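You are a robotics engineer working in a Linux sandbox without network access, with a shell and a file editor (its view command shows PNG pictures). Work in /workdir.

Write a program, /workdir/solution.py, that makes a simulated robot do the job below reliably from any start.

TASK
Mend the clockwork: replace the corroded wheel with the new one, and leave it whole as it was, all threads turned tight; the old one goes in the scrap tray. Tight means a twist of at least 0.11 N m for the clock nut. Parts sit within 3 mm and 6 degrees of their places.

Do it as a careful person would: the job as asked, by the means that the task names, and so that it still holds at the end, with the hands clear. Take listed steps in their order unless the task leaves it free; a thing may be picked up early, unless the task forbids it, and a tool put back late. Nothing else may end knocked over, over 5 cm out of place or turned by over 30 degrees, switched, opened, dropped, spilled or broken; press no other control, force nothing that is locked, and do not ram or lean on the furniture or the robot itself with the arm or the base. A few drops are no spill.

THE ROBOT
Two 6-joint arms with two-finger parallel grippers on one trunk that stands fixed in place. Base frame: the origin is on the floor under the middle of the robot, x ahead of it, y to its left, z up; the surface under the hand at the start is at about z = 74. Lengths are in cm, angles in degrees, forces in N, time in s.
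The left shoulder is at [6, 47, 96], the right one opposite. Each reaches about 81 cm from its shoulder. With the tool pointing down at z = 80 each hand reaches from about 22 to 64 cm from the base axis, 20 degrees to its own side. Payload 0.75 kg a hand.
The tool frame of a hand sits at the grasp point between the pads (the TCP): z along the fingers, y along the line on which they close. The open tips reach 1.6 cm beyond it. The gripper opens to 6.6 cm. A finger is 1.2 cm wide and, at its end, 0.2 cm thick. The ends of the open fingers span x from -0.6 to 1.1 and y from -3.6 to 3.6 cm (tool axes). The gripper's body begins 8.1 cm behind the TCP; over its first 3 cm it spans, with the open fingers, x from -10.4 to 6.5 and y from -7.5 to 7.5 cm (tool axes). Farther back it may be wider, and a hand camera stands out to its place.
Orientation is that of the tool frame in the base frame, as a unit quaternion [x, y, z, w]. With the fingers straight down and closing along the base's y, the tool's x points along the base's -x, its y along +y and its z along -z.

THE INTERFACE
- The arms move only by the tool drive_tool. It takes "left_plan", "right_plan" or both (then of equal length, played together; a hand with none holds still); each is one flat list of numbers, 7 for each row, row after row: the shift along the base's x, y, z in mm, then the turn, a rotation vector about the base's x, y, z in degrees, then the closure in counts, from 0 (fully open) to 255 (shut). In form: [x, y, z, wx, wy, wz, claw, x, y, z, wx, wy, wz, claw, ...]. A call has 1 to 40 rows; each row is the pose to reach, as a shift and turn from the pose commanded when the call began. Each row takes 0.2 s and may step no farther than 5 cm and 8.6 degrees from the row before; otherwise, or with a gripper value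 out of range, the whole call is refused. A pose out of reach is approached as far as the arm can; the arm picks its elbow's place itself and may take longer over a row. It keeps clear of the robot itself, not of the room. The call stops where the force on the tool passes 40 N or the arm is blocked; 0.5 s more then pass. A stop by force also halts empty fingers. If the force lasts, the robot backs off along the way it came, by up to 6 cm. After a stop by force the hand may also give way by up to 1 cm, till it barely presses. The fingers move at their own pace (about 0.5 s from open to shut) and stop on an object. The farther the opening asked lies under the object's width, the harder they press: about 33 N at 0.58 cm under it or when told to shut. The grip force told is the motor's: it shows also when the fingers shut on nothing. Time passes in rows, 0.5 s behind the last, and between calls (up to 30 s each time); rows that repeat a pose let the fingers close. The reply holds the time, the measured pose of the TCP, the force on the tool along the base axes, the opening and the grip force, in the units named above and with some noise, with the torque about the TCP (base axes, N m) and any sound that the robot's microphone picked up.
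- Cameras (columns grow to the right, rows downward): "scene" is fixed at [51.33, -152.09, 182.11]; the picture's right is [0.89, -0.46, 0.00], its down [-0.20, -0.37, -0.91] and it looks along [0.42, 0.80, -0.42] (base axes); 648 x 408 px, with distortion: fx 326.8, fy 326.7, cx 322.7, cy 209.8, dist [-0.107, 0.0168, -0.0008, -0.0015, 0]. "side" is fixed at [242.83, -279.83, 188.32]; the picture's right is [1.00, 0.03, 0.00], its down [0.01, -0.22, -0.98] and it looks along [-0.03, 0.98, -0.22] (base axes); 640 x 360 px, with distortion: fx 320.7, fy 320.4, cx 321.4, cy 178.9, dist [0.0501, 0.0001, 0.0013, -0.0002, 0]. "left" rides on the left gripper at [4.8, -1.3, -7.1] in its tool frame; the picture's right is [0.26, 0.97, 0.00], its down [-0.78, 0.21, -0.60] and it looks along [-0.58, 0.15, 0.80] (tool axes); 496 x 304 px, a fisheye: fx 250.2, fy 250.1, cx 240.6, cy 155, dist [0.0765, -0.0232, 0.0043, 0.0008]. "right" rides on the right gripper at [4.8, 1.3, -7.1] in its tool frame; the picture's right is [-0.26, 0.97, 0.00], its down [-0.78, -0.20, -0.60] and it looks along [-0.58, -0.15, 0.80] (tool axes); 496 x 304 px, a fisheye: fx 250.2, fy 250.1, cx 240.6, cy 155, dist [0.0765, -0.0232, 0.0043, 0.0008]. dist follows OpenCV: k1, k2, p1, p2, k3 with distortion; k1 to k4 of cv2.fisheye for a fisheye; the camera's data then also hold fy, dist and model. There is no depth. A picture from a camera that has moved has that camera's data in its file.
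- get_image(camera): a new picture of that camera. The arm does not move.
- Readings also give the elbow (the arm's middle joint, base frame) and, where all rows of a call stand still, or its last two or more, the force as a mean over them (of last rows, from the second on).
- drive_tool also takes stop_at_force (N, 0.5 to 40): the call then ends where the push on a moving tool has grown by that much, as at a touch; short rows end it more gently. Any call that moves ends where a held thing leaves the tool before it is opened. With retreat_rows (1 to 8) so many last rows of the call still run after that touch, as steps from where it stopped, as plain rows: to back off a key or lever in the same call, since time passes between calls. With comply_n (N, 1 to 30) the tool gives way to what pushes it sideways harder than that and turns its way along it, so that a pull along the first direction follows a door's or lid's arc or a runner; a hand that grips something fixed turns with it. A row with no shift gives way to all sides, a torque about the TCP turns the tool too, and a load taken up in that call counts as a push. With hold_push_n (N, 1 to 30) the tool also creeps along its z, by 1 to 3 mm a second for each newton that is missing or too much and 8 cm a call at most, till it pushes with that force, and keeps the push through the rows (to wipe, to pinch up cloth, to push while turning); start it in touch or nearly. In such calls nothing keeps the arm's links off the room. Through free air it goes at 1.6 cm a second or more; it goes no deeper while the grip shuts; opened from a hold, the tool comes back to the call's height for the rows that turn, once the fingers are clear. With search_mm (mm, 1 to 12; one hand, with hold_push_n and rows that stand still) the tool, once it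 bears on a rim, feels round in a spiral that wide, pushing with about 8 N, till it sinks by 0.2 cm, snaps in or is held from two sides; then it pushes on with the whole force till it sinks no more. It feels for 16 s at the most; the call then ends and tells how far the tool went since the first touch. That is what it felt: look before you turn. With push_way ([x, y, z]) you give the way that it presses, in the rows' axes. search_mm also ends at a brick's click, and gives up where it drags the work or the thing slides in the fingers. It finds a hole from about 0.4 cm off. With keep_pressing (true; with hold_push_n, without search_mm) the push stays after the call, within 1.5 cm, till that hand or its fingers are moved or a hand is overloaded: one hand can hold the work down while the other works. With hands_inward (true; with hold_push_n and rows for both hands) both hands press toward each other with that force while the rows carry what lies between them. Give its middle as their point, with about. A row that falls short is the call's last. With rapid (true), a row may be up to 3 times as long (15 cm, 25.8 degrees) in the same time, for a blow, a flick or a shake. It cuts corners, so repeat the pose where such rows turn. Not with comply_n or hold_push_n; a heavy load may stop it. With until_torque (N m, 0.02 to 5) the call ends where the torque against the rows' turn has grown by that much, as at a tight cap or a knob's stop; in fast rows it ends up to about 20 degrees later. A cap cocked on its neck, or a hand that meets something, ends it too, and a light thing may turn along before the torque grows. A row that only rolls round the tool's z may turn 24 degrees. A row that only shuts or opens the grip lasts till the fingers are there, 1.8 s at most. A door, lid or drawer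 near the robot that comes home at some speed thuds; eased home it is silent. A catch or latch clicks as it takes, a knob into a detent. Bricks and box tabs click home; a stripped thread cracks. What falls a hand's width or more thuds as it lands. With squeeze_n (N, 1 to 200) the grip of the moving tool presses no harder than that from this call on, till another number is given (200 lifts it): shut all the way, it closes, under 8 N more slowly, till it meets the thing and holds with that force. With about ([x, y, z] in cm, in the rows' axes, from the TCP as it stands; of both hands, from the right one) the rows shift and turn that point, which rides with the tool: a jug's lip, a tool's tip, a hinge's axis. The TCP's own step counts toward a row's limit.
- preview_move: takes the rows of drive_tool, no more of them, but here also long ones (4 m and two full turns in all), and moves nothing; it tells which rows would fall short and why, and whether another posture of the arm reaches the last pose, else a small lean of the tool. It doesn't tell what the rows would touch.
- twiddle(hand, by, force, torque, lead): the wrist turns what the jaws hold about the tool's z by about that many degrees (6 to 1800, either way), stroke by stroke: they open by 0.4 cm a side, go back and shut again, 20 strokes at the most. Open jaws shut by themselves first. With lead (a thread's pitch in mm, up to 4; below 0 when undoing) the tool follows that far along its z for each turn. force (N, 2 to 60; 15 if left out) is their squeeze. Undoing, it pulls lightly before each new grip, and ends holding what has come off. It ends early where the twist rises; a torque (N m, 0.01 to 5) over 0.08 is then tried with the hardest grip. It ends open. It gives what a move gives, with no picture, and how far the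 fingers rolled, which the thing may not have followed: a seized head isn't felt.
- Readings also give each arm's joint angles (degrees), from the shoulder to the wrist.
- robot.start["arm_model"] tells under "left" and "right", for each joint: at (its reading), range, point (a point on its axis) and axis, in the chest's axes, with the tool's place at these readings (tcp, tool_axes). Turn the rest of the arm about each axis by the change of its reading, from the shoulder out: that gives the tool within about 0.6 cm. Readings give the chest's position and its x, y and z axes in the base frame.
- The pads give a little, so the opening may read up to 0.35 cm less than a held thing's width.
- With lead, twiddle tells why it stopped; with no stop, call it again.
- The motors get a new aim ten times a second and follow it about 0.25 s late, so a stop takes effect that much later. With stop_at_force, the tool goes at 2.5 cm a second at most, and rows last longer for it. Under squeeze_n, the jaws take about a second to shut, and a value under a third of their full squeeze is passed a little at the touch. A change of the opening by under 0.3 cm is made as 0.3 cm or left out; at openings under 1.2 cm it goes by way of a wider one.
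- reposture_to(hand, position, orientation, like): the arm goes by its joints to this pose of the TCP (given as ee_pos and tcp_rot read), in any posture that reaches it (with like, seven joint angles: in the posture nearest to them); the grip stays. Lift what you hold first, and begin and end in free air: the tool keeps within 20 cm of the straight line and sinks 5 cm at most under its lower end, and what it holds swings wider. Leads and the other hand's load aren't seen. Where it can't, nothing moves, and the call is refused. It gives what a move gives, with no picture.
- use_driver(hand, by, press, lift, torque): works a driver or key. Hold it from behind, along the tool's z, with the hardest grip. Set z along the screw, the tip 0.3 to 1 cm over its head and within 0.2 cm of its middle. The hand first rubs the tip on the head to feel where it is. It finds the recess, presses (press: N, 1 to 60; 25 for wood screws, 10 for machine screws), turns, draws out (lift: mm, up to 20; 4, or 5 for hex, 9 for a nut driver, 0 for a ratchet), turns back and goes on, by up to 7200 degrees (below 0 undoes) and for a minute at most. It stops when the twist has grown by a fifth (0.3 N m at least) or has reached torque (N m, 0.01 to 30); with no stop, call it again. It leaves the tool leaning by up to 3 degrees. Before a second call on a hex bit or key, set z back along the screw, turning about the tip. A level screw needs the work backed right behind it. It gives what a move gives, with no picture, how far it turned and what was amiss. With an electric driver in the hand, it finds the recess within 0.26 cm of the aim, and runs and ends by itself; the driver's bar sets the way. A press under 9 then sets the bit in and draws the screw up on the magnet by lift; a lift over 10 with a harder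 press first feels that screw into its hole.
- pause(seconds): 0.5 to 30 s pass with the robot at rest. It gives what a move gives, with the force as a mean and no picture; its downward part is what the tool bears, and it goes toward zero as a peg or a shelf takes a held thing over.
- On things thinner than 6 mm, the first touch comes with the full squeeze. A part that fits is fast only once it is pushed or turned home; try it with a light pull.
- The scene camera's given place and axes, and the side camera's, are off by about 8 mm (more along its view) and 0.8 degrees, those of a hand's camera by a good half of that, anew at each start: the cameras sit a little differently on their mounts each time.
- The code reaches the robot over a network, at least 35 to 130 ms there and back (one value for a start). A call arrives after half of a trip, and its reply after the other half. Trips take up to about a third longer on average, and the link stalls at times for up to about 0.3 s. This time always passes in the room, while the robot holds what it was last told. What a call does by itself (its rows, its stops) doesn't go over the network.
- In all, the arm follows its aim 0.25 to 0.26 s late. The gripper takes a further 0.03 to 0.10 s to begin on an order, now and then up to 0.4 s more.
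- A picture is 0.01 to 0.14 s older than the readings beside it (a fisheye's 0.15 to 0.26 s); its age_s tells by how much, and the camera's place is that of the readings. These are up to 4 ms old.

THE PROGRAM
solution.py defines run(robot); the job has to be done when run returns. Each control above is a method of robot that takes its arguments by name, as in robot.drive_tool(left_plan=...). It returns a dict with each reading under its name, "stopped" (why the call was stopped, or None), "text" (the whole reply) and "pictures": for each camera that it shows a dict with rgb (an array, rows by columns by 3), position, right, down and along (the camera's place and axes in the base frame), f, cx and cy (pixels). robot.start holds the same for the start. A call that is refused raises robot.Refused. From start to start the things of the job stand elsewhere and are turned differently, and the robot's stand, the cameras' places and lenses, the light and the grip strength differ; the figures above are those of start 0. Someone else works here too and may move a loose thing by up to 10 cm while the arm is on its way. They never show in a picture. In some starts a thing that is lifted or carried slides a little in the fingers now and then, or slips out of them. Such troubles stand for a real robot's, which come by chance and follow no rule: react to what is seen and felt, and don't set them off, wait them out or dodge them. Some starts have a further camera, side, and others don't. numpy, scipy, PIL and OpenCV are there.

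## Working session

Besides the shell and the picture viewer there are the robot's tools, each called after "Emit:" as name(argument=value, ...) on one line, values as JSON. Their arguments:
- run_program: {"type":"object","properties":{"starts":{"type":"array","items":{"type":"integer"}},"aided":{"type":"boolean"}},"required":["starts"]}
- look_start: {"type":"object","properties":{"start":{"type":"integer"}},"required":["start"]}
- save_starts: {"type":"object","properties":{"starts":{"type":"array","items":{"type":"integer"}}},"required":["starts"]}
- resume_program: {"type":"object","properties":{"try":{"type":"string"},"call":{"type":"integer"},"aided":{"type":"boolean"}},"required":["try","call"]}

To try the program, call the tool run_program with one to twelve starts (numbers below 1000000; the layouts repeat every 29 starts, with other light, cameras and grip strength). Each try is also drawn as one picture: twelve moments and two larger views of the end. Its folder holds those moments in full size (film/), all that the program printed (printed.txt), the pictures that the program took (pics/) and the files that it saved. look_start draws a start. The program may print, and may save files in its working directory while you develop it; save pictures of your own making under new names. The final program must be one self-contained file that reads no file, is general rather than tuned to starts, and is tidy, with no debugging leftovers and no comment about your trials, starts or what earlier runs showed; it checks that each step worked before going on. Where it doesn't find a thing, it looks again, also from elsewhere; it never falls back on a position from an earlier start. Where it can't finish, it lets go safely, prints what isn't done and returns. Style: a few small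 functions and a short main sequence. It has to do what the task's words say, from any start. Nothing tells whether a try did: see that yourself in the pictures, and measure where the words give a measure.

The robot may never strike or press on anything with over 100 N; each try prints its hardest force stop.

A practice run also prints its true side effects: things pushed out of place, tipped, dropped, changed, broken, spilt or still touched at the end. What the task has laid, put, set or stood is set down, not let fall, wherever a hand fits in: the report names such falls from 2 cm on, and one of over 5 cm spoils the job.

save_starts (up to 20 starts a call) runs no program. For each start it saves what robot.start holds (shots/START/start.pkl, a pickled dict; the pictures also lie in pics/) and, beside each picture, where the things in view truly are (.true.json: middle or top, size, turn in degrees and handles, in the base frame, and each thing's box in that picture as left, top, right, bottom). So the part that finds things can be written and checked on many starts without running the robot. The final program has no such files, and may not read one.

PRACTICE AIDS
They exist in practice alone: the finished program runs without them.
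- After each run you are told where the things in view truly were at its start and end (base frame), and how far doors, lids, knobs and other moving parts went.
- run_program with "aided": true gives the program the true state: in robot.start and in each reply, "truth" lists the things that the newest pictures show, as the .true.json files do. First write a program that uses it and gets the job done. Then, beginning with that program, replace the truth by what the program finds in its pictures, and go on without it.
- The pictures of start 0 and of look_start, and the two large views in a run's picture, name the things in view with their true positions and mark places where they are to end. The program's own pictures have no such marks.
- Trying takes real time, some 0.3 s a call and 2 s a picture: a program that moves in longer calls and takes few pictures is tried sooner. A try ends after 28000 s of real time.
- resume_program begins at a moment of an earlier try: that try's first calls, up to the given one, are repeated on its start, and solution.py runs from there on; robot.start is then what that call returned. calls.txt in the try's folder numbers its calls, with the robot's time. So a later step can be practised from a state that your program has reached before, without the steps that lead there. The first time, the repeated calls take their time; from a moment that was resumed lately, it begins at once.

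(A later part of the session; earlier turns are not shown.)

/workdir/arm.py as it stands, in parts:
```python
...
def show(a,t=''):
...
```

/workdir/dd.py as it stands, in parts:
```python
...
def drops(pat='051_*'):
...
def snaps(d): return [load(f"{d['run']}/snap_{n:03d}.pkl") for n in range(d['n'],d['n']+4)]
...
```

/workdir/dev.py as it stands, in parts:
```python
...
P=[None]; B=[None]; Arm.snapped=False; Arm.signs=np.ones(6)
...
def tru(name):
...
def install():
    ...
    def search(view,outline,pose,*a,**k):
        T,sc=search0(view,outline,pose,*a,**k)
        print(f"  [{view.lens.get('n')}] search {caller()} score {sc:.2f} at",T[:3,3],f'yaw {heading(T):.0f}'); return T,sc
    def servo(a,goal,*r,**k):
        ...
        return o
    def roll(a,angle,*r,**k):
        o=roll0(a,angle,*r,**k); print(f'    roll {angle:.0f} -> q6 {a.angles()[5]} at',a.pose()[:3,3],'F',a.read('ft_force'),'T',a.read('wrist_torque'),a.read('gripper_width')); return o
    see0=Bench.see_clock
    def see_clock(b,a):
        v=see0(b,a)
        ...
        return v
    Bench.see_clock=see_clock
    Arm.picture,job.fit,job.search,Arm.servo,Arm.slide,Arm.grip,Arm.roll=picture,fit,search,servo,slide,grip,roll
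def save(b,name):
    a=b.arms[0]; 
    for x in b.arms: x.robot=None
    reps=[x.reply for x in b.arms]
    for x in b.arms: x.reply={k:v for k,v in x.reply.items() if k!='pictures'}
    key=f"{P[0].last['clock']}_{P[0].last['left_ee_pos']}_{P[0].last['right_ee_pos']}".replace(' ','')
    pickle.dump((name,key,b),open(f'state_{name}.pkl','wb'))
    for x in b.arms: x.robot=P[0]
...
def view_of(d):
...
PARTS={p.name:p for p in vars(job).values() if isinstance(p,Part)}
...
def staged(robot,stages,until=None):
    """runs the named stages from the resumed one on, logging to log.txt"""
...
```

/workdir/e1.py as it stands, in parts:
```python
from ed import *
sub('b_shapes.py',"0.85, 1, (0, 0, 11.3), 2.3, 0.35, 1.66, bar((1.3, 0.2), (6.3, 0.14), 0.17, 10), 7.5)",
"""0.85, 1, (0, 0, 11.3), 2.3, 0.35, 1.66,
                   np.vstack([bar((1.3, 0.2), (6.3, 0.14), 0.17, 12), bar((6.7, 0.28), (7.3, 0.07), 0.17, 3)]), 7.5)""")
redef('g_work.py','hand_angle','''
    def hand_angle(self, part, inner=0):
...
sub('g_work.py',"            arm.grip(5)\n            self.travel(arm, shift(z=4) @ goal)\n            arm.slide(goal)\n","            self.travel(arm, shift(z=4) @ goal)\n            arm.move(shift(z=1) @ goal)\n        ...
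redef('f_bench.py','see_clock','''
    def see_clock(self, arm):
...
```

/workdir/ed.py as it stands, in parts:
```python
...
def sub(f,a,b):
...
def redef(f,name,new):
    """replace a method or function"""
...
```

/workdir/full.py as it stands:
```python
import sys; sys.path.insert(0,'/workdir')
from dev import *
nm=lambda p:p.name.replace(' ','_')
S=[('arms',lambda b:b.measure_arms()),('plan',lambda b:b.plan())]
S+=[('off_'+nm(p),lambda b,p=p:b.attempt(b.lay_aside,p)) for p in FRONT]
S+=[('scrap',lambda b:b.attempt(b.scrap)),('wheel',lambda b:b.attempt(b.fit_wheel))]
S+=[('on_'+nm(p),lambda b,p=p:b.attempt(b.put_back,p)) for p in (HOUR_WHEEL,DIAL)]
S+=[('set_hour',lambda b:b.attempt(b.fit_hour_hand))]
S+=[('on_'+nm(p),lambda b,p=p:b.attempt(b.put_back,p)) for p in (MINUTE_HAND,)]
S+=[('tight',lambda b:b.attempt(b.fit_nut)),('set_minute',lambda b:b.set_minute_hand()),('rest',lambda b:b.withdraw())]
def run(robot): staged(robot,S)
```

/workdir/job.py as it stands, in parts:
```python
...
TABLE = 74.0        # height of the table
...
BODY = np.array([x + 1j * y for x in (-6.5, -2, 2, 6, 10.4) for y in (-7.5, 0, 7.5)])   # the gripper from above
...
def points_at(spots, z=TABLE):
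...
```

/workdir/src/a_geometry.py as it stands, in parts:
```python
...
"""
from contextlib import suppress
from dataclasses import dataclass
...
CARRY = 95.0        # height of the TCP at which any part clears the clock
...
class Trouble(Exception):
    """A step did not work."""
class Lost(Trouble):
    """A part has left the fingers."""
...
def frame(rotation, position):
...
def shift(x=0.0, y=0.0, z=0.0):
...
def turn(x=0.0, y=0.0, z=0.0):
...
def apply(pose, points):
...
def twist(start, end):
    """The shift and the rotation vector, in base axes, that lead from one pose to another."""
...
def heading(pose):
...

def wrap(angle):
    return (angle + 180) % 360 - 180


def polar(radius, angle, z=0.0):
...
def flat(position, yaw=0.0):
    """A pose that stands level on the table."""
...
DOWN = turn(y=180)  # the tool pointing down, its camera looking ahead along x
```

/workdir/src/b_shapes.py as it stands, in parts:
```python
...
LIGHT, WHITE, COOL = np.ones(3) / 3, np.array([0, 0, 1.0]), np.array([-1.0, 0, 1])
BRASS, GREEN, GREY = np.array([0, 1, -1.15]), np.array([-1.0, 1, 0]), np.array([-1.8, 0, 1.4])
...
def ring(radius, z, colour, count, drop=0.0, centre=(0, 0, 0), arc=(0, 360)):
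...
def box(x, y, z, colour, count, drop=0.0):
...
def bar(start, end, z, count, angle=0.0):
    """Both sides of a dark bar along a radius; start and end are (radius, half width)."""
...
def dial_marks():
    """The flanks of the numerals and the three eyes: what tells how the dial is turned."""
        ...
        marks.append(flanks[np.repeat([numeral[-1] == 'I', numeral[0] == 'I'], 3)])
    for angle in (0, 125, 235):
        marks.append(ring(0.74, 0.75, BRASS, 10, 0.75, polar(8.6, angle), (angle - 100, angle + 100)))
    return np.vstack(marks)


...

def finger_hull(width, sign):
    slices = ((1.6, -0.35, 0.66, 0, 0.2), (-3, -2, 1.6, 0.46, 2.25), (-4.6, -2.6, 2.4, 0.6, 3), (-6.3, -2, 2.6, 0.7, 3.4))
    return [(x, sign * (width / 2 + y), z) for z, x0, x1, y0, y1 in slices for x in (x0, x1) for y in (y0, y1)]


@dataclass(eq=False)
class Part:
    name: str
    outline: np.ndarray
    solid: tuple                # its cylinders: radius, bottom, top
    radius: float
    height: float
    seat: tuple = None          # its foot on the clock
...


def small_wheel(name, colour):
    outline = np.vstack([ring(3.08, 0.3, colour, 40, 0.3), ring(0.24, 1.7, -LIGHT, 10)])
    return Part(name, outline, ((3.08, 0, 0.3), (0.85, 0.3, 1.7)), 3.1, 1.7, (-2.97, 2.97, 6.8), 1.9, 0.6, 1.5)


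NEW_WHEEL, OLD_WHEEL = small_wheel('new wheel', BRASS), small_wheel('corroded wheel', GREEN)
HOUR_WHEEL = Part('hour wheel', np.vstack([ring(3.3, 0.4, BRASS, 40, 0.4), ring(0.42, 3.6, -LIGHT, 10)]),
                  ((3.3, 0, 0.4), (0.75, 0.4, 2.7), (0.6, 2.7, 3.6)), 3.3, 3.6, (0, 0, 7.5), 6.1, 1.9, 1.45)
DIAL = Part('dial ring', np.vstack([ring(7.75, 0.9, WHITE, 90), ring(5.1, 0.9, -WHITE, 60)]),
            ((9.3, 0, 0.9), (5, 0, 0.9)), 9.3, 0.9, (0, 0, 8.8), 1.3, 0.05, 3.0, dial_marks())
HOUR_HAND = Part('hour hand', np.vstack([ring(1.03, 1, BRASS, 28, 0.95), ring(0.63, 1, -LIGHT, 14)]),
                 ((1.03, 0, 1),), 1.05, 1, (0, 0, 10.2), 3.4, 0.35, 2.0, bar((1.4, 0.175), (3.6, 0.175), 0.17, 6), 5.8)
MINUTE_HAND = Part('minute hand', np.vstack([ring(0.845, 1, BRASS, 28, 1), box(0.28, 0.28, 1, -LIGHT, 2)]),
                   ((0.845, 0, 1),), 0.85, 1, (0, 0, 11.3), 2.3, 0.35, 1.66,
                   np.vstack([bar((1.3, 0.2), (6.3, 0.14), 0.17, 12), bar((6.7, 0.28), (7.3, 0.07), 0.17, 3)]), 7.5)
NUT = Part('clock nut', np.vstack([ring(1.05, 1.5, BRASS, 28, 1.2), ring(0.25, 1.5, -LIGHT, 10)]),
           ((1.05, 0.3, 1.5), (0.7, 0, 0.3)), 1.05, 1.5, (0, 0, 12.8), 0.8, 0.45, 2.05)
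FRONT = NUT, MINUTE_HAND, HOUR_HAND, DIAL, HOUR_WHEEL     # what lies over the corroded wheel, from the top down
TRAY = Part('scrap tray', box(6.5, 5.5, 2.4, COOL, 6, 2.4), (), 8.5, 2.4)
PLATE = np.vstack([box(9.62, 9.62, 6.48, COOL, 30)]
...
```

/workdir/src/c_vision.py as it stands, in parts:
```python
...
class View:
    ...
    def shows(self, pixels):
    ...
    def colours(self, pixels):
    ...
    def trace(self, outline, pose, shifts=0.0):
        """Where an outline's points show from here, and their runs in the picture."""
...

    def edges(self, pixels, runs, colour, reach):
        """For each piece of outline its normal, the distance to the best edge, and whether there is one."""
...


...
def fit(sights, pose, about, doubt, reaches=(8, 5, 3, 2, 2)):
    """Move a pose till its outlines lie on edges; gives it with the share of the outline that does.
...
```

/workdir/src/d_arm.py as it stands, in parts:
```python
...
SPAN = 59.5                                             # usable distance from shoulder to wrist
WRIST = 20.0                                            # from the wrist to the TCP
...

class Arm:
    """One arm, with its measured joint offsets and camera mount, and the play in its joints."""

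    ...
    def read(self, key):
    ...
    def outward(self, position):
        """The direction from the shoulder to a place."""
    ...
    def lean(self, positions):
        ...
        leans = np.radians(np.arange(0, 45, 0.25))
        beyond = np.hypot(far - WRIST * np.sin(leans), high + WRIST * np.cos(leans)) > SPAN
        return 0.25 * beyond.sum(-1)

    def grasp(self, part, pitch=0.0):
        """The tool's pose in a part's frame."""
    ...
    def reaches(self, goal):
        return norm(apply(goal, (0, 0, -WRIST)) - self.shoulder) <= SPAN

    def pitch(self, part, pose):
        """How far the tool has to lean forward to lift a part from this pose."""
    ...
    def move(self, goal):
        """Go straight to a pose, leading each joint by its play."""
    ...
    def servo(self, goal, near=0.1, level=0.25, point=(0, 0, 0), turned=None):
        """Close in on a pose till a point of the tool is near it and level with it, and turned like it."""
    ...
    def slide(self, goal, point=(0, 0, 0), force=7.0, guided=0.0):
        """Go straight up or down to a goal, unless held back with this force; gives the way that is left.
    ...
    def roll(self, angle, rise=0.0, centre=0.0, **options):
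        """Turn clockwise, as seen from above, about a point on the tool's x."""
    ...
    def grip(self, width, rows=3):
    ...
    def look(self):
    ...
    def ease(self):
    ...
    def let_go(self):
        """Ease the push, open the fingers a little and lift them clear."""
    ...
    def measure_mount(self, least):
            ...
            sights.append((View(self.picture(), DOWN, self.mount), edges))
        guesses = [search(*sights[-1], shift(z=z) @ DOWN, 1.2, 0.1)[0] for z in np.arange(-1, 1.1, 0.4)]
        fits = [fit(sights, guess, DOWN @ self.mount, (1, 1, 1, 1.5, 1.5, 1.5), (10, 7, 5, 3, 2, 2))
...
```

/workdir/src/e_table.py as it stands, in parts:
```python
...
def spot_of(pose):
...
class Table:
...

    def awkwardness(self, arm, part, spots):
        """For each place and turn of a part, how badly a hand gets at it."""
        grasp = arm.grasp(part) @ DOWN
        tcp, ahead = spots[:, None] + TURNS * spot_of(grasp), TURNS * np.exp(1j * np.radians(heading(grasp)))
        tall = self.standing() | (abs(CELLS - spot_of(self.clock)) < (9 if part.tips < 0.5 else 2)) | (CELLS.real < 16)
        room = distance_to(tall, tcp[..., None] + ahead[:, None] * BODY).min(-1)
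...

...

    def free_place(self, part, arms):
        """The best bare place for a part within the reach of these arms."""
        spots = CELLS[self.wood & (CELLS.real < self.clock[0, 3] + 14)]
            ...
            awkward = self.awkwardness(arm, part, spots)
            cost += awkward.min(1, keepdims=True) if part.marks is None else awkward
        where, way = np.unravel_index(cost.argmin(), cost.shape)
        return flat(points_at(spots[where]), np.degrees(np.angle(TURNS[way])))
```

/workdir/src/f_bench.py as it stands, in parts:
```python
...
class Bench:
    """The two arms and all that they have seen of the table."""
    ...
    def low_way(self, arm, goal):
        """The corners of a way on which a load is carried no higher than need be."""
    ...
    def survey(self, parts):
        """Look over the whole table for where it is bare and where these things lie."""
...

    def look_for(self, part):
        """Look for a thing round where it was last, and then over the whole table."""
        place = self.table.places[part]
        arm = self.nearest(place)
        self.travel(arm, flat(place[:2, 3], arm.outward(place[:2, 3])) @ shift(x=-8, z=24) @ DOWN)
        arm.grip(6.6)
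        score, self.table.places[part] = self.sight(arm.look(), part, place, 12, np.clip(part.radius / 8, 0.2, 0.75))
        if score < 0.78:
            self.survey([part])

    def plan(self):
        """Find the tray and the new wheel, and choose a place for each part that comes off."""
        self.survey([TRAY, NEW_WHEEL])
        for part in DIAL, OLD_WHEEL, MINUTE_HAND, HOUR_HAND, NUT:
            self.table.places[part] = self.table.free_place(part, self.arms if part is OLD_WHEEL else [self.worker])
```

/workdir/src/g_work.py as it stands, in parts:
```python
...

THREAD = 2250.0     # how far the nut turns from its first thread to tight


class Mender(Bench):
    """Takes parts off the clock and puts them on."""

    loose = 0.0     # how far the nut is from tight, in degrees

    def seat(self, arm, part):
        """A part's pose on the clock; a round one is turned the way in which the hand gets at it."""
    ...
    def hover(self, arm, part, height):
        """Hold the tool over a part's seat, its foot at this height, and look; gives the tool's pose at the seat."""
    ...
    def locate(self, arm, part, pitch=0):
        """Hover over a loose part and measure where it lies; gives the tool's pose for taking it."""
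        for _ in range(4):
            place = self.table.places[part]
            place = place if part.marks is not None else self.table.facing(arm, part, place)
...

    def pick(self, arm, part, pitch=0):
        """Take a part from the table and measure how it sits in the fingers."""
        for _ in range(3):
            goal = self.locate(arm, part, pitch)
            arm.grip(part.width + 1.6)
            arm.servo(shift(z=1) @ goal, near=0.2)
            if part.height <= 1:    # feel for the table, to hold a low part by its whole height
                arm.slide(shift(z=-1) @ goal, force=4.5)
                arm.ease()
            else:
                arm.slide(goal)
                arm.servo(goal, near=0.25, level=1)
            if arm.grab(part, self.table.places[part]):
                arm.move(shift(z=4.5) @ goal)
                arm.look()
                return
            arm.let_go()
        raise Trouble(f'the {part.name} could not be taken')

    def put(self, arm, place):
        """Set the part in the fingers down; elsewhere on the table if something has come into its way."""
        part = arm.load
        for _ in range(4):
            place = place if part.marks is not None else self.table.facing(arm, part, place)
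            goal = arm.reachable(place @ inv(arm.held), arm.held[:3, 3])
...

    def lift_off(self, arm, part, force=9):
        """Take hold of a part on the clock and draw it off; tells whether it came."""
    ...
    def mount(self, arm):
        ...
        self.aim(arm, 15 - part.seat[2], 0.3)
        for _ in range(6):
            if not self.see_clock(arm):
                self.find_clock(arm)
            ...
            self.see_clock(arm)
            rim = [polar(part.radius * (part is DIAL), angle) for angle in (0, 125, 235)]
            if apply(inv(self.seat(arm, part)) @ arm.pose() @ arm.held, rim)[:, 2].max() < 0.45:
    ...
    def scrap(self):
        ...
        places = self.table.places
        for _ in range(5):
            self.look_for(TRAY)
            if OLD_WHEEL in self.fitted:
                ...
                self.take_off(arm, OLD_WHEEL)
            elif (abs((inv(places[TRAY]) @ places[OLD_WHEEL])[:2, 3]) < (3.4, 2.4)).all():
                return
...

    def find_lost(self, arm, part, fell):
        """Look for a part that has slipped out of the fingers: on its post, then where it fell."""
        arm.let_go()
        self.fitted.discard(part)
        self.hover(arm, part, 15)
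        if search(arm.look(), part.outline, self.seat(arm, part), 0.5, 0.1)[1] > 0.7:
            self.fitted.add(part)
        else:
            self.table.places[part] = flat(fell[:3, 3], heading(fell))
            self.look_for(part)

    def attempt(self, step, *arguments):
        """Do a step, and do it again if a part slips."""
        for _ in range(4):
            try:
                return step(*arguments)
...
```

View /workdir/v/m1.png

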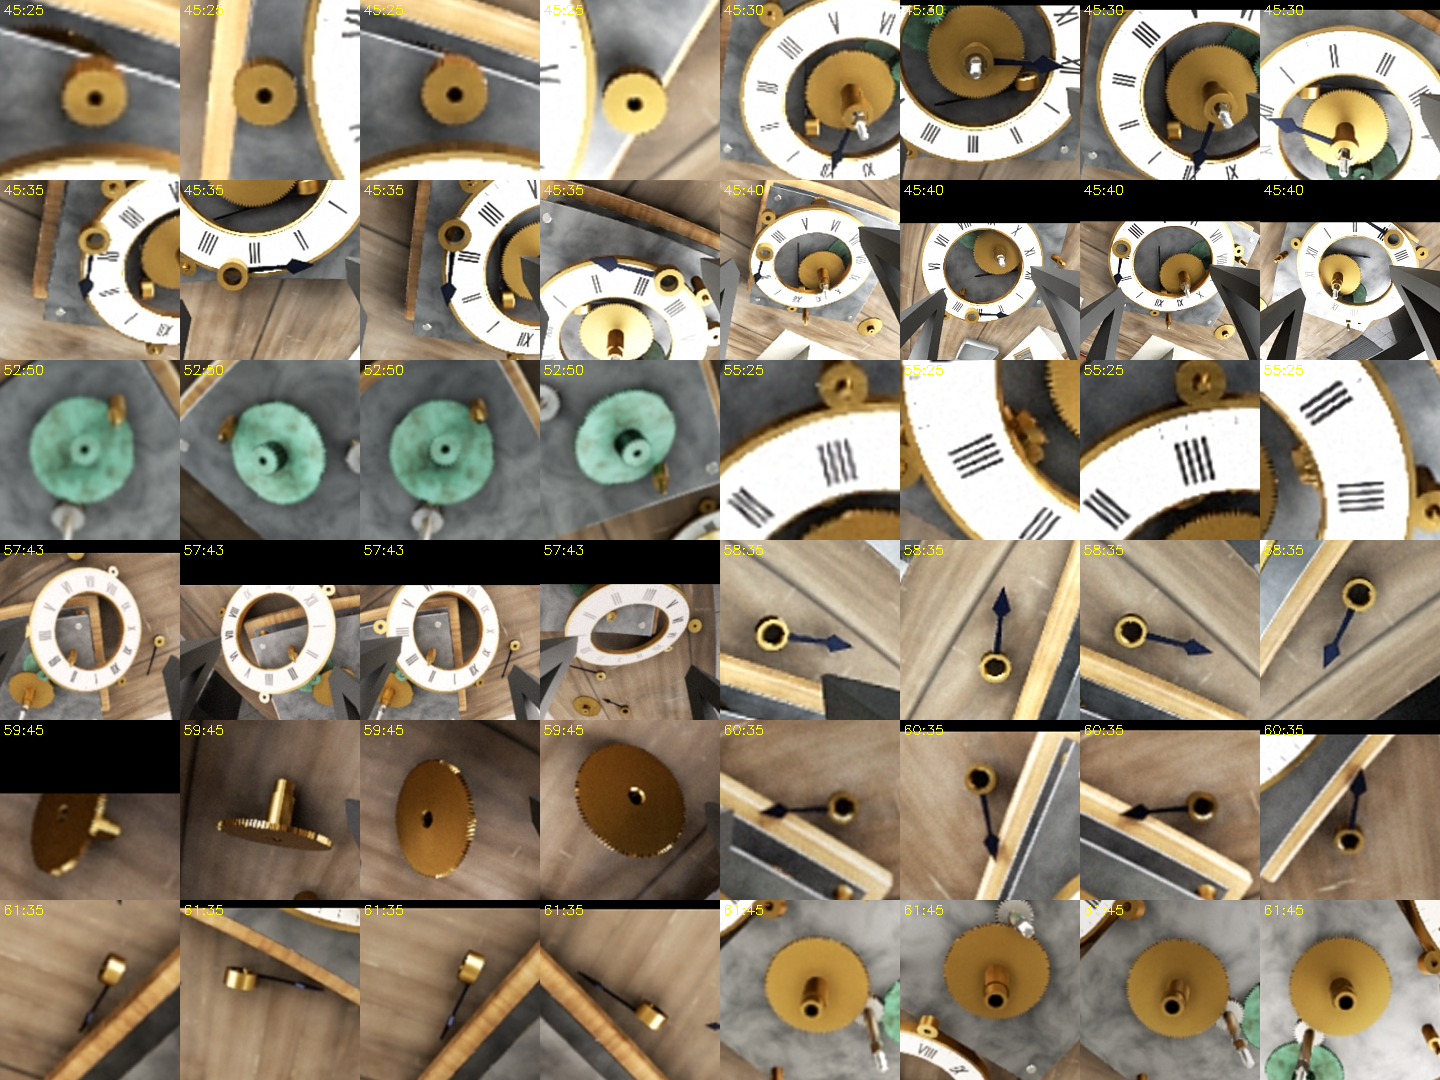

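```bash
cd /workdir && cp -r src old/src_051 && python3 - <<'P'
from ed import *
import re
# ---- shapes
sub('b_shapes.py',"    solid: tuple                # its cylinders: radius, bottom, top","    solid: list                 # upright cylinders that fill it: x, y, top, radius")
sub('b_shapes.py',"((3.08, 0, 0.3), (0.85, 0.3, 1.7))","[(0, 0, 0.3, 3.1), (0, 0, 1.7, 0.85)]")
sub('b_shapes.py',"((3.3, 0, 0.4), (0.75, 0.4, 2.7), (0.6, 2.7, 3.6))","[(0, 0, 0.4, 3.3), (0, 0, 3.6, 0.75)]")
sub('b_shapes.py',"            ((9.3, 0, 0.9), (5, 0, 0.9)), 9.3","            [(*polar(6.45, angle, 0.9), 1.6) for angle in range(0, 360, 15)] + [(*pin[:2], 0.8, 0.75) for pin in PINS],\n            9.3")
sub('b_shapes.py',"((1.03, 0, 1),), 1.05, 1, (0, 0, 10.2), 3.4, 0.35, 2.0, bar(","hand_solid(1.03, 5.8), 1.05, 1, (0, 0, 10.2), 3.4, 0.35, 2.0,\n                 bar(")
sub('b_shapes.py',"((0.845, 0, 1),)","hand_solid(0.85, 7.5)")
sub('b_shapes.py',"((1.05, 0.3, 1.5), (0.7, 0, 0.3))","[(0, 0, 1.5, 1.05)]")
sub('b_shapes.py',"TRAY = Part('scrap tray', box(6.5, 5.5, 2.4, COOL, 6, 2.4), (), 8.5, 2.4)","RIM = box(6.5, 5.5, 2.4, COOL, 6, 2.4)\nTRAY = Part('scrap tray', RIM, [(*point, 1) for point in RIM[:, :3]], 8.5, 2.4)\nPOSTS = [(0, 0, 13.6, 0.4), (*NEW_WHEEL.seat[:2], 8.6, 0.25)] + [(*pin, 0.5) for pin in PINS]")
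sub('b_shapes.py','''def small_wheel(''','''def hand_solid(radius, length):
    return [(0, 0, 1, radius)] + [(x, 0, 0.2, 0.5) for x in np.linspace(1.5, length - 0.5, 7)]


def small_wheel(''')
sub('b_shapes.py','''    for angle in (0, 125, 235):
        marks.append(ring(0.74, 0.75, BRASS, 10, 0.75, polar(8.6, angle), (angle - 100, angle + 100)))''','''    for angle in map(bearing, PINS):
        marks.append(ring(0.74, 0.75, BRASS, 10, 0.75, polar(8.6, angle), (angle - 100, angle + 100)))''')
sub('b_shapes.py','''1.4])
''','''1.4])
PINS = [polar(8.6, angle, 10.1) for angle in (0, 125, 235)]     # the tops of the pins that hold the dial
''')
# ---- search over several views
redef('c_vision.py','search','''
def search(views, outline, pose, span, step, yaws=(0,), allowed=None):
    """The best place for an outline within span of a pose, and how well it matches there (1: fully)."""
    grid = np.arange(-span, span + step / 2, step)
    shifts = np.stack(np.meshgrid(grid, grid, 0.0), -1).reshape(-1, 1, 3)
    if allowed:
        shifts = shifts[allowed(pose[:3, 3] + shifts[:, 0])]
    best, best_score = pose, 0.0
    for yaw in yaws if len(shifts) else ():
        matched, shown = np.sum([view.match(outline, pose @ turn(z=yaw), shifts, step) for view in views], 0)
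        scores = matched / np.maximum(shown, 0.6 * len(outline) * len(views))
        if scores.max() > best_score:
            best, best_score = shift(*shifts[scores.argmax(), 0]) @ pose @ turn(z=yaw), scores.max()
    return best, best_score
''')
sub('c_vision.py','''    def edges(self''','''    def match(self, outline, pose, shifts, width):
        """For each shift of an outline, how many of its pieces have their colour on their left, and how many show."""
        _, pixels, runs = self.trace(outline, pose, shifts)
        gap = runs[..., ::-1] * (-width, width) / norm(outline[:, 3:6], axis=1, keepdims=True)
        left, right = self.colours(pixels - gap), self.colours(pixels + gap)
        contrast = ((left - right) * outline[:, 6:9]).sum(-1) / ((left + right).mean(-1) / 2 + 20)
        shown = self.shows(pixels - gap) & self.shows(pixels + gap)
        return (np.clip(contrast / 0.15, -1, 1) * shown).sum(1), shown.sum(1)

    def edges(self''')
redef('c_vision.py','settle','''
def settle(views, part, pose, about, doubt, yaws, reaches=(6, 4, 3, 2, 2)):
    """Fit a part's outline, then find its turn among yaws by its marks and fit both."""
    fitted, share = fit([(view, part.outline) for view in views], pose, about, doubt, reaches)
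    if part.marks is None:
        return fitted, share
    turned, score = search(views, part.marks, fitted, 0, 0.13, yaws)
    if score < 0.4:
        return fitted, 0.0
    return fit([(view, np.vstack([part.outline, part.marks])) for view in views], turned, about, doubt, (3, 2, 2))
''')
for f in 'd_arm.py','f_bench.py','g_work.py':
    s=open('src/'+f).read()
    s=re.sub(r'\b(search|settle)\((view|arm\.look\(\)),',r'\1([\2],',s).replace('search(*sights[-1],','search([sights[-1][0]], edges,')
    open('src/'+f,'w').write(s)
sub('/workdir/dev.py',"[{view.lens.get('n')}] search","[{view[0].lens.get('n')}] search")
redef('f_bench.py','lowest','''
    def headroom(self, points, margin, but):
        """How far points are over whatever stands within a margin of them, one part left out."""
        bodies = [(self.clock, POSTS)] + [(self.clock @ shift(*part.seat), part.solid) for part in self.fitted - {but}]
        bodies += [(pose, part.solid) for part, pose in self.table.places.items() if part not in {but, *self.fitted}]
        side = abs(apply(inv(self.clock), points)[:, :2]).max(1) - margin
        tops = TABLE + np.select([side < 9.6, side < 11.5], [6.5, 2.5])
        for pose, solid in bodies:
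            for *top, radius in solid:
                x, y, z = apply(pose, top)
                tops = np.maximum(tops, z * (norm(points[:, :2] - (x, y), axis=1) < radius + margin))
        return points[:, 2] - tops

    def lowest(self, arm, pose):
        """The least height at which the tool and its load clear the clock and whatever lies on the table."""
        load = [polar(radius, angle) + (x, y, 0) for x, y, _, radius in arm.load.solid for angle in range(0, 360, 30)]
        points = apply(pose, np.vstack([apply(arm.held, load), points_at(-BODY, -8.1)]))
        return pose[2, 3] - min(self.headroom(points, 2.2, arm.load).min() - 1.2, points[:, 2].min() - TABLE - 4.2)
''')
P
./build.sh; cat > t12.py <<'P'
from dd import *
def hunt(b,views,part,around):
    step=np.clip(part.radius/4,0.25,0.9); wide=part.radius>2
    outline=part.outline[::1+len(part.outline)//60]
    tilts=[np.eye(4)]+[turn(*polar(28,way)) for way in range(0,360,45) if wide]
    allowed=None if part is DIAL else lambda pts: b.headroom(pts,min(0.6*part.radius,1.5),part)>-0.7
    found=[search(views,outline,flat(around)@shift(z=z)@t,14,step,allowed=allowed) for z in (0,1.5,3,5,6.6,7.8,9.7) for t in tilts]
    found=sorted(found,key=lambda r:-r[1])[:8 if wide else 3]
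    out=[]
    for pose,s0 in found:
        p,sh=settle(views,part,pose,pose,(1,1,1,10,10,10),np.arange(0,360,1),(12,8,6,4,3,2,2) if wide else (4,3,2,2))
        out.append((p,sh,search(views,part.outline,p,0,0.15)[1],s0))
    return sorted(out,key=lambda r:-r[1]*r[2])
for d in drops():
    if len(sys.argv)>1 and d['id'] not in sys.argv: continue
    b=pickle.load(open(d['run']+'/state_plan.pkl','rb'))[2]; b.clock=d['clock']; b.fitted=d['fitted']; b.table.places=d['places']
    S=snaps(d); views=[view_of(s) for s in S]; part=PARTS[d['part']]; t0=time.time()
    R=hunt(b,[views[0],views[1],views[3]],part,d['fell'][:3,3]); p=R[0][0]; t=d['truth']
    off=np.array(S[0]['truth'].get('clock movement',{'centre':b.clock[:3,3]})['centre'])-b.clock[:3,3]; off[2]=0
    c=apply(p,({'minute hand':3.3,'hour hand':2.37,'dial ring':0.66}.get(part.name,0),0,part.height/2))
    print(d['id'],part.name[:8].ljust(8),'z %4.1f tilt %3d/%3.0f'%(t['centre'][2]-74,t['tilt'],np.degrees(np.arccos(p[2,2]))),'err',(c+off-t['centre']).round(1),'yaw %.0f'%wrap(heading(p)-t['yaw']-90) if part.marks is not None else '','%.2f %.2f %.2f'%R[0][1:],'%.0fs'%(time.time()-t0))
P
python3 t12.py | sed -E 's/ +/ /g'
```

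```text
45:25 clock nu z 7.3 tilt 0/ 1 err [0.2 0. 0.2] 0.88 0.99 0.53 2s
45:30 minute h z 7.2 tilt 90/ 6 err [-6.8 -3.8 3. ] yaw 15 0.44 0.54 0.63 3s
45:35 hour han z 10.2 tilt 0/ 3 err [ 0. -0.1 -0. ] yaw -0 0.74 0.94 0.96 3s
45:40 dial rin z 9.6 tilt 10/ 10 err [ 0.2 -0.1 -0. ] yaw -2 0.69 0.83 0.81 5s
45:45 hour whe z 3.0 tilt 25/ 26 err [-0.1 -0. 0. ] 0.82 0.99 0.80 3s
45:50 corroded z 0.9 tilt 0/ 0 err [-0. -0.1 0.1] 0.86 0.99 0.80 3s
52:25 clock nu z 0.7 tilt 0/ 3 err [-0.1 0.1 0.3] 0.83 1.00 1.00 2s
52:30 minute h z 0.5 tilt 0/ 2 err [-0. -0.1 0.1] yaw -0 0.87 0.98 1.00 3s
52:35 hour han z 10.2 tilt 0/ 1 err [ 0. -0. 0.1] yaw -0 0.77 0.93 0.92 3s
52:40 dial rin z 0.4 tilt 0/ 0 err [0.1 0.1 0.2] yaw -0 0.78 0.98 0.64 5s
52:45 hour whe z 2.4 tilt 12/ 13 err [0. 0.2 0.2] 0.79 0.98 0.73 3s
52:50 corroded z 8.8 tilt 28/ 28 err [-0. 0. 0.2] 0.79 0.97 0.78 2s
55:25 clock nu z 7.6 tilt 90/ 3 err [ 6.5 -7.7 -0.1] 0.38 0.35 0.42 2s
55:30 minute h z 0.5 tilt 0/ 1 err [ 0. -0. 0.1] yaw 1 0.92 1.00 1.00 3s
55:35 hour han z 0.5 tilt 0/ 1 err [0.2 0.1 0.3] yaw 1 0.90 1.00 0.71 3s
55:40 dial rin z 8.9 tilt 13/ 13 err [ 0. -0.1 0.1] yaw 0 0.92 0.98 0.75 5s
55:45 hour whe z 2.5 tilt 14/ 14 err [ 0.1 -0.2 0.1] 0.82 0.98 0.78 3s
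55:50 corroded z 7.5 tilt 0/ 0 err [ 0. -0.1 0.1] 0.95 1.00 0.78 2s
57:25 clock nu z 0.7 tilt 0/ 3 err [-0.1 0.1 0.5] 0.82 1.00 1.00 2s
57:30 minute h z 0.5 tilt 0/ 1 err [ 0. -0. 0.3] yaw -0 0.88 0.92 0.94 4s
57:35 hour han z 0.5 tilt 0/ 2 err [ 0. -0. 0.2] yaw -0 0.78 0.97 0.97 4s
57:43 dial rin z 5.4 tilt 36/ 37 err [0. 0.2 0.2] yaw 4 0.62 0.96 0.65 5s
57:48 hour whe z 1.8 tilt 0/ 0 err [-0. 0.1 0.1] 0.83 0.99 0.83 3s
57:53 corroded z 7.5 tilt 0/ 1 err [-0.1 -0. 0.1] 0.79 0.78 0.68 2s
58:25 clock nu z 0.7 tilt 0/ 2 err [ 0.2 -0.1 0.2] 0.88 1.00 1.00 2s
58:30 minute h z 0.5 tilt 0/ 1 err [ 0.1 0. -0. ] yaw 0 0.91 0.97 0.96 3s
58:35 hour han z 0.5 tilt 180/ 8 err [-0.1 -0.1 0.5] yaw -178 0.86 0.99 1.00 3s
58:40 dial rin z 5.4 tilt 39/ 39 err [ 0.1 -0.2 0.1] yaw 3 0.98 0.99 0.57 5s
58:45 hour whe z 8.8 tilt 8/ 8 err [-0.1 -0.2 0.1] 0.75 0.77 0.77 2s
58:50 corroded z 0.9 tilt 0/ 0 err [ 0.1 -0.1 0.1] 0.90 1.00 0.73 3s
59:25 clock nu z 0.7 tilt 0/ 2 err [ 0.1 -0.2 0.1] 0.87 1.00 1.00 3s
59:30 minute h z 0.5 tilt 0/ 1 err [ 0. 0. -0.1] yaw 1 0.96 0.99 1.00 3s
59:35 hour han z 7.1 tilt 0/ 2 err [ 0.1 -0. -0.1] yaw -0 0.88 0.90 0.44 3s
59:40 dial rin z 8.9 tilt 14/ 14 err [ 0.1 -0.1 0. ] yaw -1 0.90 0.99 0.62 5s
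59:45 hour whe z 1.6 tilt 128/ 53 err [ 0.2 -2.7 2. ] 0.59 0.65 0.57 3s
60:25 clock nu z 0.7 tilt 0/ 2 err [0. 0.1 0.2] 0.80 1.00 1.00 3s
60:30 minute h z 0.5 tilt 0/ 1 err [0. 0.1 0.1] yaw -0 0.90 0.87 0.91 4s
60:35 hour han z 1.4 tilt 164/ 11 err [-0.2 0.1 -0.1] yaw 175 0.82 0.94 0.72 3s
60:40 dial rin z 0.4 tilt 0/ 0 err [0.1 0. 0.3] yaw 1 0.87 0.99 0.72 5s
60:45 hour whe z 9.4 tilt 20/ 20 err [-0.1 0.1 0.2] 0.62 0.58 0.70 2s
61:25 clock nu z 10.4 tilt 0/ 3 err [-0.1 -0. 0.1] 0.76 0.94 0.95 2s
61:30 minute h z 0.5 tilt 0/ 0 err [0.1 0.1 0.2] yaw 0 0.93 1.00 1.00 4s
61:35 hour han z 0.8 tilt 90/ 9 err [-10.9 -3.3 -0.4] yaw 122 0.56 0.35 0.51 3s
61:40 dial rin z 3.5 tilt 24/ 24 err [ 0. -0.2 0.1] yaw 4 0.86 0.99 0.99 5s
61:45 hour whe z 8.8 tilt 8/ 8 err [-0. -0. 0.1] 0.96 0.99 0.82 2s
61:50 corroded z 9.2 tilt 41/ 41 err [ 0. -0.1 0.1] 0.87 0.96 0.72 2s
```

```bash
cd /workdir && python3 - <<'P'
from ed import *
redef('b_shapes.py','finger_hull','''
def finger_hull(width, sign):
    """Points all over a finger, in the tool's frame."""
    slices = [(1.6, -0.35, 0.66, 0, 0.2), (-3, -2, 1.6, 0.46, 2.25), (-4.6, -2.6, 2.4, 0.6, 3), (-6.3, -2, 2.6, 0.7, 3.4)]
    return [(x, sign * (width / 2 + y), z) for z, x0, x1, y0, y1 in [*np.linspace(*slices[:2], 7), *slices[2:]]
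            for x in np.linspace(x0, x1, 4) for y in (y0, y1)]


def gripper_hull(width):
    body = [(x, y, -8.1) for x in np.linspace(-10.4, 6.5, 15) for y in np.linspace(-7.5, 7.5, 13)]
    return finger_hull(width, 1) + finger_hull(width, -1) + body
''')
sub('d_arm.py','''class Arm:''','''def within_reach(far, high):
    """Whether the wrist gets so far from the shoulder and so high over it."""
    return np.hypot(far, high) - 0.25 * np.minimum(high, 0) <= SPAN


class Arm:''')
sub('d_arm.py','''        beyond = np.hypot(far - WRIST * np.sin(leans), high + WRIST * np.cos(leans)) > SPAN
        return 0.25 * beyond.sum(-1)''','''        return 0.25 * (~within_reach(far - WRIST * np.sin(leans), high + WRIST * np.cos(leans))).sum(-1)''')
sub('d_arm.py','''        return norm(apply(goal, (0, 0, -WRIST)) - self.shoulder) <= SPAN''','''        wrist = apply(goal, (0, 0, -WRIST)) - self.shoulder
        return within_reach(norm(wrist[:2]), wrist[2])''')
sub('a_geometry.py','''def wrap(''','''def tilt(pose):
    return np.degrees(np.arccos(np.clip(pose[2, 2], -1, 1)))


def wrap(''')
sub('e_table.py','''awkwardness(self, arm, part, spots):
        """For each place and turn of a part, how badly a hand gets at it."""''','''awkwardness(self, arm, part, spots, low=True):
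        """For each place and turn of a part, how badly a hand gets at it; a low one has the clock in its way."""''')
sub('e_table.py',"< (9 if part.tips < 0.5 else 2))","< low * (9 if part.tips < 0.5 else 2))")
sub('e_table.py','''free_place(self, part, arms):
        """The best bare place for a part within the reach of these arms."""''','''free_place(self, part, arms, turned=0):
        """The best bare place for a part within the reach of these arms, also for a grip that is turned by so much."""''')
sub('e_table.py',"if part.marks is None else awkward\n","if part.marks is None else np.maximum(awkward, np.roll(awkward, -turned // 15, 1))\n")
redef('f_bench.py','sight','''
    def vacant(self, part):
        """A test for places: whether a part can lie there, or something else stands there already."""
        def test(points):
            on_post = part.radius > 2 and norm((points - apply(self.clock, part.seat))[:, :2], axis=1) < 1
            return (self.headroom(points, min(0.6 * part.radius, 1.5), part) > -0.7) | on_post

        return test if part.radius < 4 else None

    def sight(self, view, part, around, span, step):
        """Search a view for a loose thing; gives how well it matches, and its pose."""
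        yaws = range(0, 180, 15) if part is TRAY else (0,)
        pose, score = search([view], part.outline, around, span, step, yaws, self.vacant(part))
        if score < 0.7:
            return 0, around
        pose, share = settle([view], part, pose, pose, (1, 1, 0.1, 0.2, 0.2, 10), np.arange(0, 360, 0.75))
        return (score, pose) if share > 0.5 else (0, around)

    def hunt(self, part, around, span):
        """Look from three sides for a part near a place, at any height, level or tilted; tells whether it is there."""
        arm, views, wide = self.nearest(around), [], part.radius > 2
        for yaw in 90, 0, -90:
            self.travel(arm, flat(around, arm.outward(around) + yaw) @ shift(x=-span / 2, z=CARRY - TABLE) @ DOWN)
            arm.grip(6.6)
            views.append(arm.look())
        outline, step = part.outline[::len(part.outline) // 60 + 1], np.clip(part.radius / 4, 0.25, 0.9)
        leans = [np.eye(4)] + [turn(*polar(28, way)) for way in range(0, 360, 45) if wide]
        guesses = [search(views, outline, flat(around) @ shift(z=z) @ lean, span, step, allowed=self.vacant(part))
                   for z in (0, 1.5, 3, 5, 6.6, 7.8, 9.7, 11.5) for lean in leans]
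        best = 0.33
        for guess, _ in sorted(guesses, key=lambda found: -found[1])[:8]:
            pose, share = settle(views, part, guess, guess, (1, 1, 1, 10, 10, 10), range(360), (12, 8, 6) * wide + (4, 3, 2, 2))
            score = share * search(views, part.outline, pose, 0, 0.15, allowed=self.vacant(part))[1]
            if score > best:
                level = pose[2, 3] < TABLE + 0.9 and tilt(pose) * part.radius < 15
                best, self.table.places[part] = score, flat(pose[:3, 3], heading(pose)) if level else pose
        return best > 0.33
''')
redef('f_bench.py','nearest','''
    def nearest(self, position):
        return min(self.arms, key=lambda arm: norm(position - arm.shoulder))
''')
redef('f_bench.py','look_for','''
    def look_for(self, part):
        """Look for a part round where it was last, then round the clock, then over the whole table."""
        last, clock = self.table.places[part][:3, 3], self.clock[:3, 3]
        for around in last, clock, clock - (14, 0, 0), clock + (0, 18, 0), clock - (0, 18, 0):
            if self.hunt(part, around, 14) and self.hunt(part, self.table.places[part][:3, 3], 3):
                return
        self.survey([part])

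    def see_tray(self):
        tray = self.table.places[TRAY]
        arm = self.nearest(tray[:3, 3])
        self.travel(arm, flat(tray[:2, 3], arm.outward(tray[:2, 3])) @ shift(x=-8, z=24) @ DOWN)
        arm.grip(6.6)
        score, self.table.places[TRAY] = self.sight(arm.look(), TRAY, tray, 12, 0.75)
        if not score:
            self.survey([TRAY])
''')
redef('g_work.py','locate','''
    def handhold(self, arm, part, pitch):
        """The best way for an arm to take a loose part: with the grip for mounting it, if there is room for that."""
        place, hull, holds = self.table.places[part], gripper_hull(part.width + 1.6), []
        costs = self.table.awkwardness(arm, part, np.array([spot_of(place)]), low=False)[0]
        for turned in range(0, 360, 15):
            pose = place @ turn(z=turned)
            for extra in 0, 15, -15, 30, -30:
                tool = pose @ arm.grasp(part, max(pitch, arm.pitch(part, pose)) + extra)
                usual = not extra and not (turned and part.marks is not None)
                hits = sum((self.headroom(apply(tool, hull), margin, part) < -0.4).sum() for margin in (0, 0.3, 0.6))
                cost = costs[round(heading(pose) / 15)] + 3 * hits ** 0.7 + 8 * (not usual) + 90 * (not arm.reaches(tool))
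                holds.append(Hold(cost + tilt(tool @ DOWN) / 8 + abs(extra) / 12, tool, turned, usual))
        return min(holds, key=lambda hold: hold.cost)

    def locate(self, arm, part, pitch=0):
        """Hover over a loose part and measure where it lies; gives the way to take it."""
        for _ in range(4):
            place, hold = self.table.places[part], self.handhold(arm, part, pitch)
            self.travel(arm, hold.tool @ shift(z=-4))
            score, pose = self.sight(arm.look(), part, place, 3, np.clip(part.radius / 12, 0.12, 0.25))
            self.table.places[part], tool = pose, pose @ inv(place) @ hold.tool
            if not score and lies_flat(place):
                self.look_for(part)
            elif norm(twist(hold.tool, tool)[:2]) < 1.5:
                return hold._replace(tool=tool)
        raise Trouble(f'the {part.name} does not show from close by')
''')
redef('g_work.py','pick','''
    def pick(self, arm, part, pitch=0):
        """Take a loose part with the grip for mounting it; one that lies badly for that is laid anew first."""
        for _ in range(6):
            taker = min(self.arms, key=lambda other: self.handhold(other, part, pitch).cost + 60 * (other is not arm))
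            hold, place = self.locate(taker, part, pitch), self.table.places[part]
            taker.grip(part.width + 1.6)
            taker.servo(hold.tool @ shift(z=-1), near=0.2)
            if part.height <= 1 and lies_flat(place):    # feel for the table, to hold a low part by its whole height
                taker.slide(shift(z=-1) @ hold.tool, force=4.5)
                taker.ease()
            else:
                taker.reach(hold.tool @ shift(z=0.4 * (part is DIAL)))
            if not taker.grab(part, place, hold.turned):
                taker.let_go()
                self.look_for(part)
                continue
            taker.move(shift(z=4.5) @ hold.tool)
            if taker is arm and hold.usual and lies_flat(place):
                arm.look()
                return
            self.put(taker, self.table.free_place(part, {taker, arm}, hold.turned))
        raise Trouble(f'the {part.name} could not be taken')
''')
sub('g_work.py','''thread to tight
''','''thread to tight

Hold = namedtuple('Hold', 'cost tool turned usual')


def lies_flat(pose):
    return pose[2, 3] < TABLE + 0.9 and tilt(pose) < 3
''')
sub('a_geometry.py','from contextlib','from collections import namedtuple\nfrom contextlib')
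redef('d_arm.py','grab','''
    def reach(self, goal):
        self.slide(goal)
        self.servo(goal, near=0.25, level=1)

    def grab(self, part, pose, turned=0):
        """Shut the fingers on a part at this pose, with the grip turned by so much; tells whether they hold it."""
        held = inv(self.pose()) @ pose @ turn(z=turned)
        if abs(self.grip(0) - part.width) > 0.4:
            return False
        held = shift(y=-(held @ self.grasp(part))[1, 3]) @ held
        self.load, self.held, self.snapped = part, held if part.marks is None else held @ turn(z=-turned), False
        return True
''')
redef('g_work.py','lift_off','''
    def take_hold(self, arm, part):
        """Shut the fingers on a part at its seat; tells whether it is there."""
        goal = shift(z=-0.5 * (part is DIAL)) @ self.hover(arm, part, 13)
        arm.grip(part.width + 1.5)
        arm.servo(shift(z=1) @ goal, near=0.15)
        arm.reach(goal)
        return arm.grab(part, self.seat(arm, part))

    def lift_off(self, arm, part, force):
        """Take hold of a part on the clock and draw it off; tells whether it came."""
        if self.take_hold(arm, part):
            if part is DIAL:        # held at one side it sags, which would jam it on its pins
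                arm.move(arm.pose() @ shift(z=1) @ turn(x=-4 * arm.side) @ shift(z=-1))
            start = arm.pose()
            if arm.slide(shift(z=part.entry + 0.8) @ start, force=force, guided=9) < 0.1:
                return True
            arm.slide(start, guided=9)
        arm.let_go()
        return False
''')
redef('g_work.py','find_lost','''
    def find_lost(self, arm, part, fell):
        """Find a part that has slipped out of the fingers: on its post, or where it fell."""
        arm.let_go()
        self.fitted.discard(part)
        self.table.places[part] = fell
        seated = part.radius < 2 and abs(spot_of(fell) - spot_of(self.clock)) < 3 and self.take_hold(arm, part)
        arm.let_go()
        if not seated:
            self.look_for(part)
            offset = twist(self.seat(arm, part), self.table.places[part])
            seated = norm(offset[:3]) < 0.6 and (part is not DIAL or norm(offset[3:]) < 4)
        if seated:
            self.fitted.add(part)
''')
sub('g_work.py','''        for _ in range(5):
            self.look_for(TRAY)''','''        for count in range(5):
            self.see_tray()''')
sub('g_work.py',"elif (abs((inv(places","elif count and (abs((inv(places")
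sub('g_work.py',"rim = [polar(part.radius * (part is DIAL), angle) for angle in (0, 125, 235)]","rim = np.multiply(PINS, (1, 1, 0)) * (part is DIAL)")
sub('g_work.py','''        for _ in range(4):
            try:''','''        for _ in range(6):
            try:''')
sub('/workdir/dev.py','''    Bench.see_clock=see_clock
''','''    Bench.see_clock=see_clock
    hunt0,hh0=Bench.hunt,Mender.locate
    def hunt(b,part,*a):
        with contextlib.redirect_stdout(None): ok=hunt0(b,part,*a)
        p=b.table.places[part]; print(f'  [{P[0].n-3}] HUNT',part.name,ok,p[:3,3],f'yaw {heading(p):.0f} tilt {tilt(p):.0f} truth',tru(part.name)); return ok
    def hh(b,a,part,*r):
        h=hh0(b,a,part,*r); print('  HOLD',a.name,part.name,f'cost {h.cost:.1f} turned {h.turned} usual {h.usual} tilt {tilt(h.tool@DOWN):.0f}'); return h
    Bench.hunt,Mender.locate=hunt,hh
''')
open('x4.py','w').write('''import sys; sys.path.insert(0,'/workdir')
from dev import *
import full
# whole job, but each part is let fall once over the clock
travel0=Bench.travel; done=set(); R=[]
def travel(b,arm,goal):
    if not R and arm.load: R.append(np.random.default_rng(int(b.clock[0,3]*1000))); R.append({p:R[0].integers(2) for p in FRONT}|{OLD_WHEEL:0,NEW_WHEEL:1})
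    part=arm.load; c=b.clock[:2,3]
    if part and part not in done:
        a,z=(norm((p@arm.held)[:2,3]-c) for p in (arm.pose(),goal))
        if (a<6 and z>14,a>14 and z<6)[R[1][part]]:
            done.add(part); far=R[0].uniform(max(min(a,z),3.5*(part.radius<2)),15 if part is DIAL else 12.5)
            for pose in b.low_way(arm,goal):
                here=arm.pose(); d,d0=(norm((p@arm.held)[:2,3]-c) for p in (pose,here))
                if (d-far)*(d0-far)<0:
                    t=twist(here,pose)*(far-d0)/(d-d0); arm.move(frame((turn(*t[3:])@here)[:3,:3],here[:3,3]+t[:3])); break
                arm.move(pose)
            fell=arm.pose()@arm.held; arm.load=None; arm.grip(part.width+0.4,5); print('DROP',part.name,apply(inv(b.clock),fell[:3,3]))
            b.fell=(part,fell); save(b,'drop_'+part.name.replace(' ','_'))
            raise Lost(part,fell)
    return travel0(b,arm,goal)
Bench.travel=travel
def run(robot): staged(robot,full.S)
''')
P
./build.sh; cp x4.py solution.py; cat > t13.py <<'P'
from dd import *
for d in drops():
    if d['truth']['centre'][2]<75.9 and d['id'] not in ('52:25','58:35','60:35'): continue
    b=pickle.load(open(d['run']+'/state_plan.pkl','rb'))[2]; b.clock=d['clock']; b.fitted=d['fitted']; b.table.places=d['places']
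    S=snaps(d); views=iter([view_of(S[k]) for k in (0,1,3)]); part=PARTS[d['part']]
    Bench.travel=lambda *a:0; Arm.grip=lambda *a:0; Arm.look=lambda a:next(views)
    ok=b.hunt(part,d['fell'][:3,3],14); t0=time.time()
    if ok: h=b.handhold(b.worker,part,0); print(d['id'],part.name,'tilt %.0f'%tilt(b.table.places[part]),f'cost {h.cost:.1f} turned {h.turned} usual {h.usual} tool tilt {tilt(h.tool@DOWN):.0f}','hits',(b.headroom(apply(h.tool,gripper_hull(part.width+1.6)),0,part)<-0.4).sum(),'%.1fs'%(time.time()-t0))
    else: print(d['id'],'none')
P
python3 t13.py
```

```text
45:25 clock nut tilt 1 cost 9.5 turned 45 usual True tool tilt 1 hits 0 0.6s
45:30 none
45:35 hour hand tilt 3 cost 0.6 turned 0 usual True tool tilt 3 hits 0 0.5s
45:40 dial ring tilt 10 cost 2.0 turned 0 usual True tool tilt 10 hits 0 0.4s
45:45 hour wheel tilt 26 cost 3.3 turned 60 usual True tool tilt 26 hits 0 0.5s
52:25 clock nut tilt 0 cost 0.0 turned 300 usual True tool tilt 0 hits 0 0.6s
52:35 hour hand tilt 1 cost 5.4 turned 0 usual True tool tilt 1 hits 0 0.6s
52:45 hour wheel tilt 13 cost 1.6 turned 330 usual True tool tilt 13 hits 0 0.5s
52:50 corroded wheel tilt 28 cost 3.5 turned 315 usual True tool tilt 28 hits 0 0.5s
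55:25 none
55:40 dial ring tilt 13 cost 6.8 turned 0 usual True tool tilt 13 hits 0 0.6s
55:45 hour wheel tilt 14 cost 1.8 turned 30 usual True tool tilt 14 hits 0 0.6s
55:50 corroded wheel tilt 0 cost 0.5 turned 15 usual True tool tilt 0 hits 0 0.6s
57:43 dial ring tilt 37 cost 8.2 turned 0 usual True tool tilt 37 hits 0 0.4s
57:53 corroded wheel tilt 1 cost 0.3 turned 330 usual True tool tilt 1 hits 0 0.6s
58:35 hour hand tilt 0 cost 11.5 turned 270 usual False tool tilt 15 hits 0 0.6s
58:40 dial ring tilt 39 cost 12.9 turned 345 usual False tool tilt 26 hits 0 0.4s
58:45 hour wheel tilt 8 cost 1.0 turned 45 usual True tool tilt 8 hits 0 0.6s
59:35 hour hand tilt 2 cost 9.3 turned 90 usual False tool tilt 2 hits 0 0.6s
59:40 dial ring tilt 14 cost 9.8 turned 0 usual True tool tilt 14 hits 1 0.5s
60:35 hour hand tilt 0 cost 8.4 turned 60 usual False tool tilt 0 hits 0 0.5s
60:45 hour wheel tilt 20 cost 2.5 turned 315 usual True tool tilt 20 hits 0 0.6s
61:25 clock nut tilt 3 cost 0.4 turned 45 usual True tool tilt 3 hits 0 0.6s
61:40 dial ring tilt 24 cost 3.0 turned 0 usual True tool tilt 24 hits 0 0.4s
61:45 hour wheel tilt 8 cost 1.1 turned 45 usual True tool tilt 8 hits 0 0.6s
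61:50 corroded wheel tilt 41 cost 5.1 turned 45 usual True tool tilt 41 hits 0 0.6s
```

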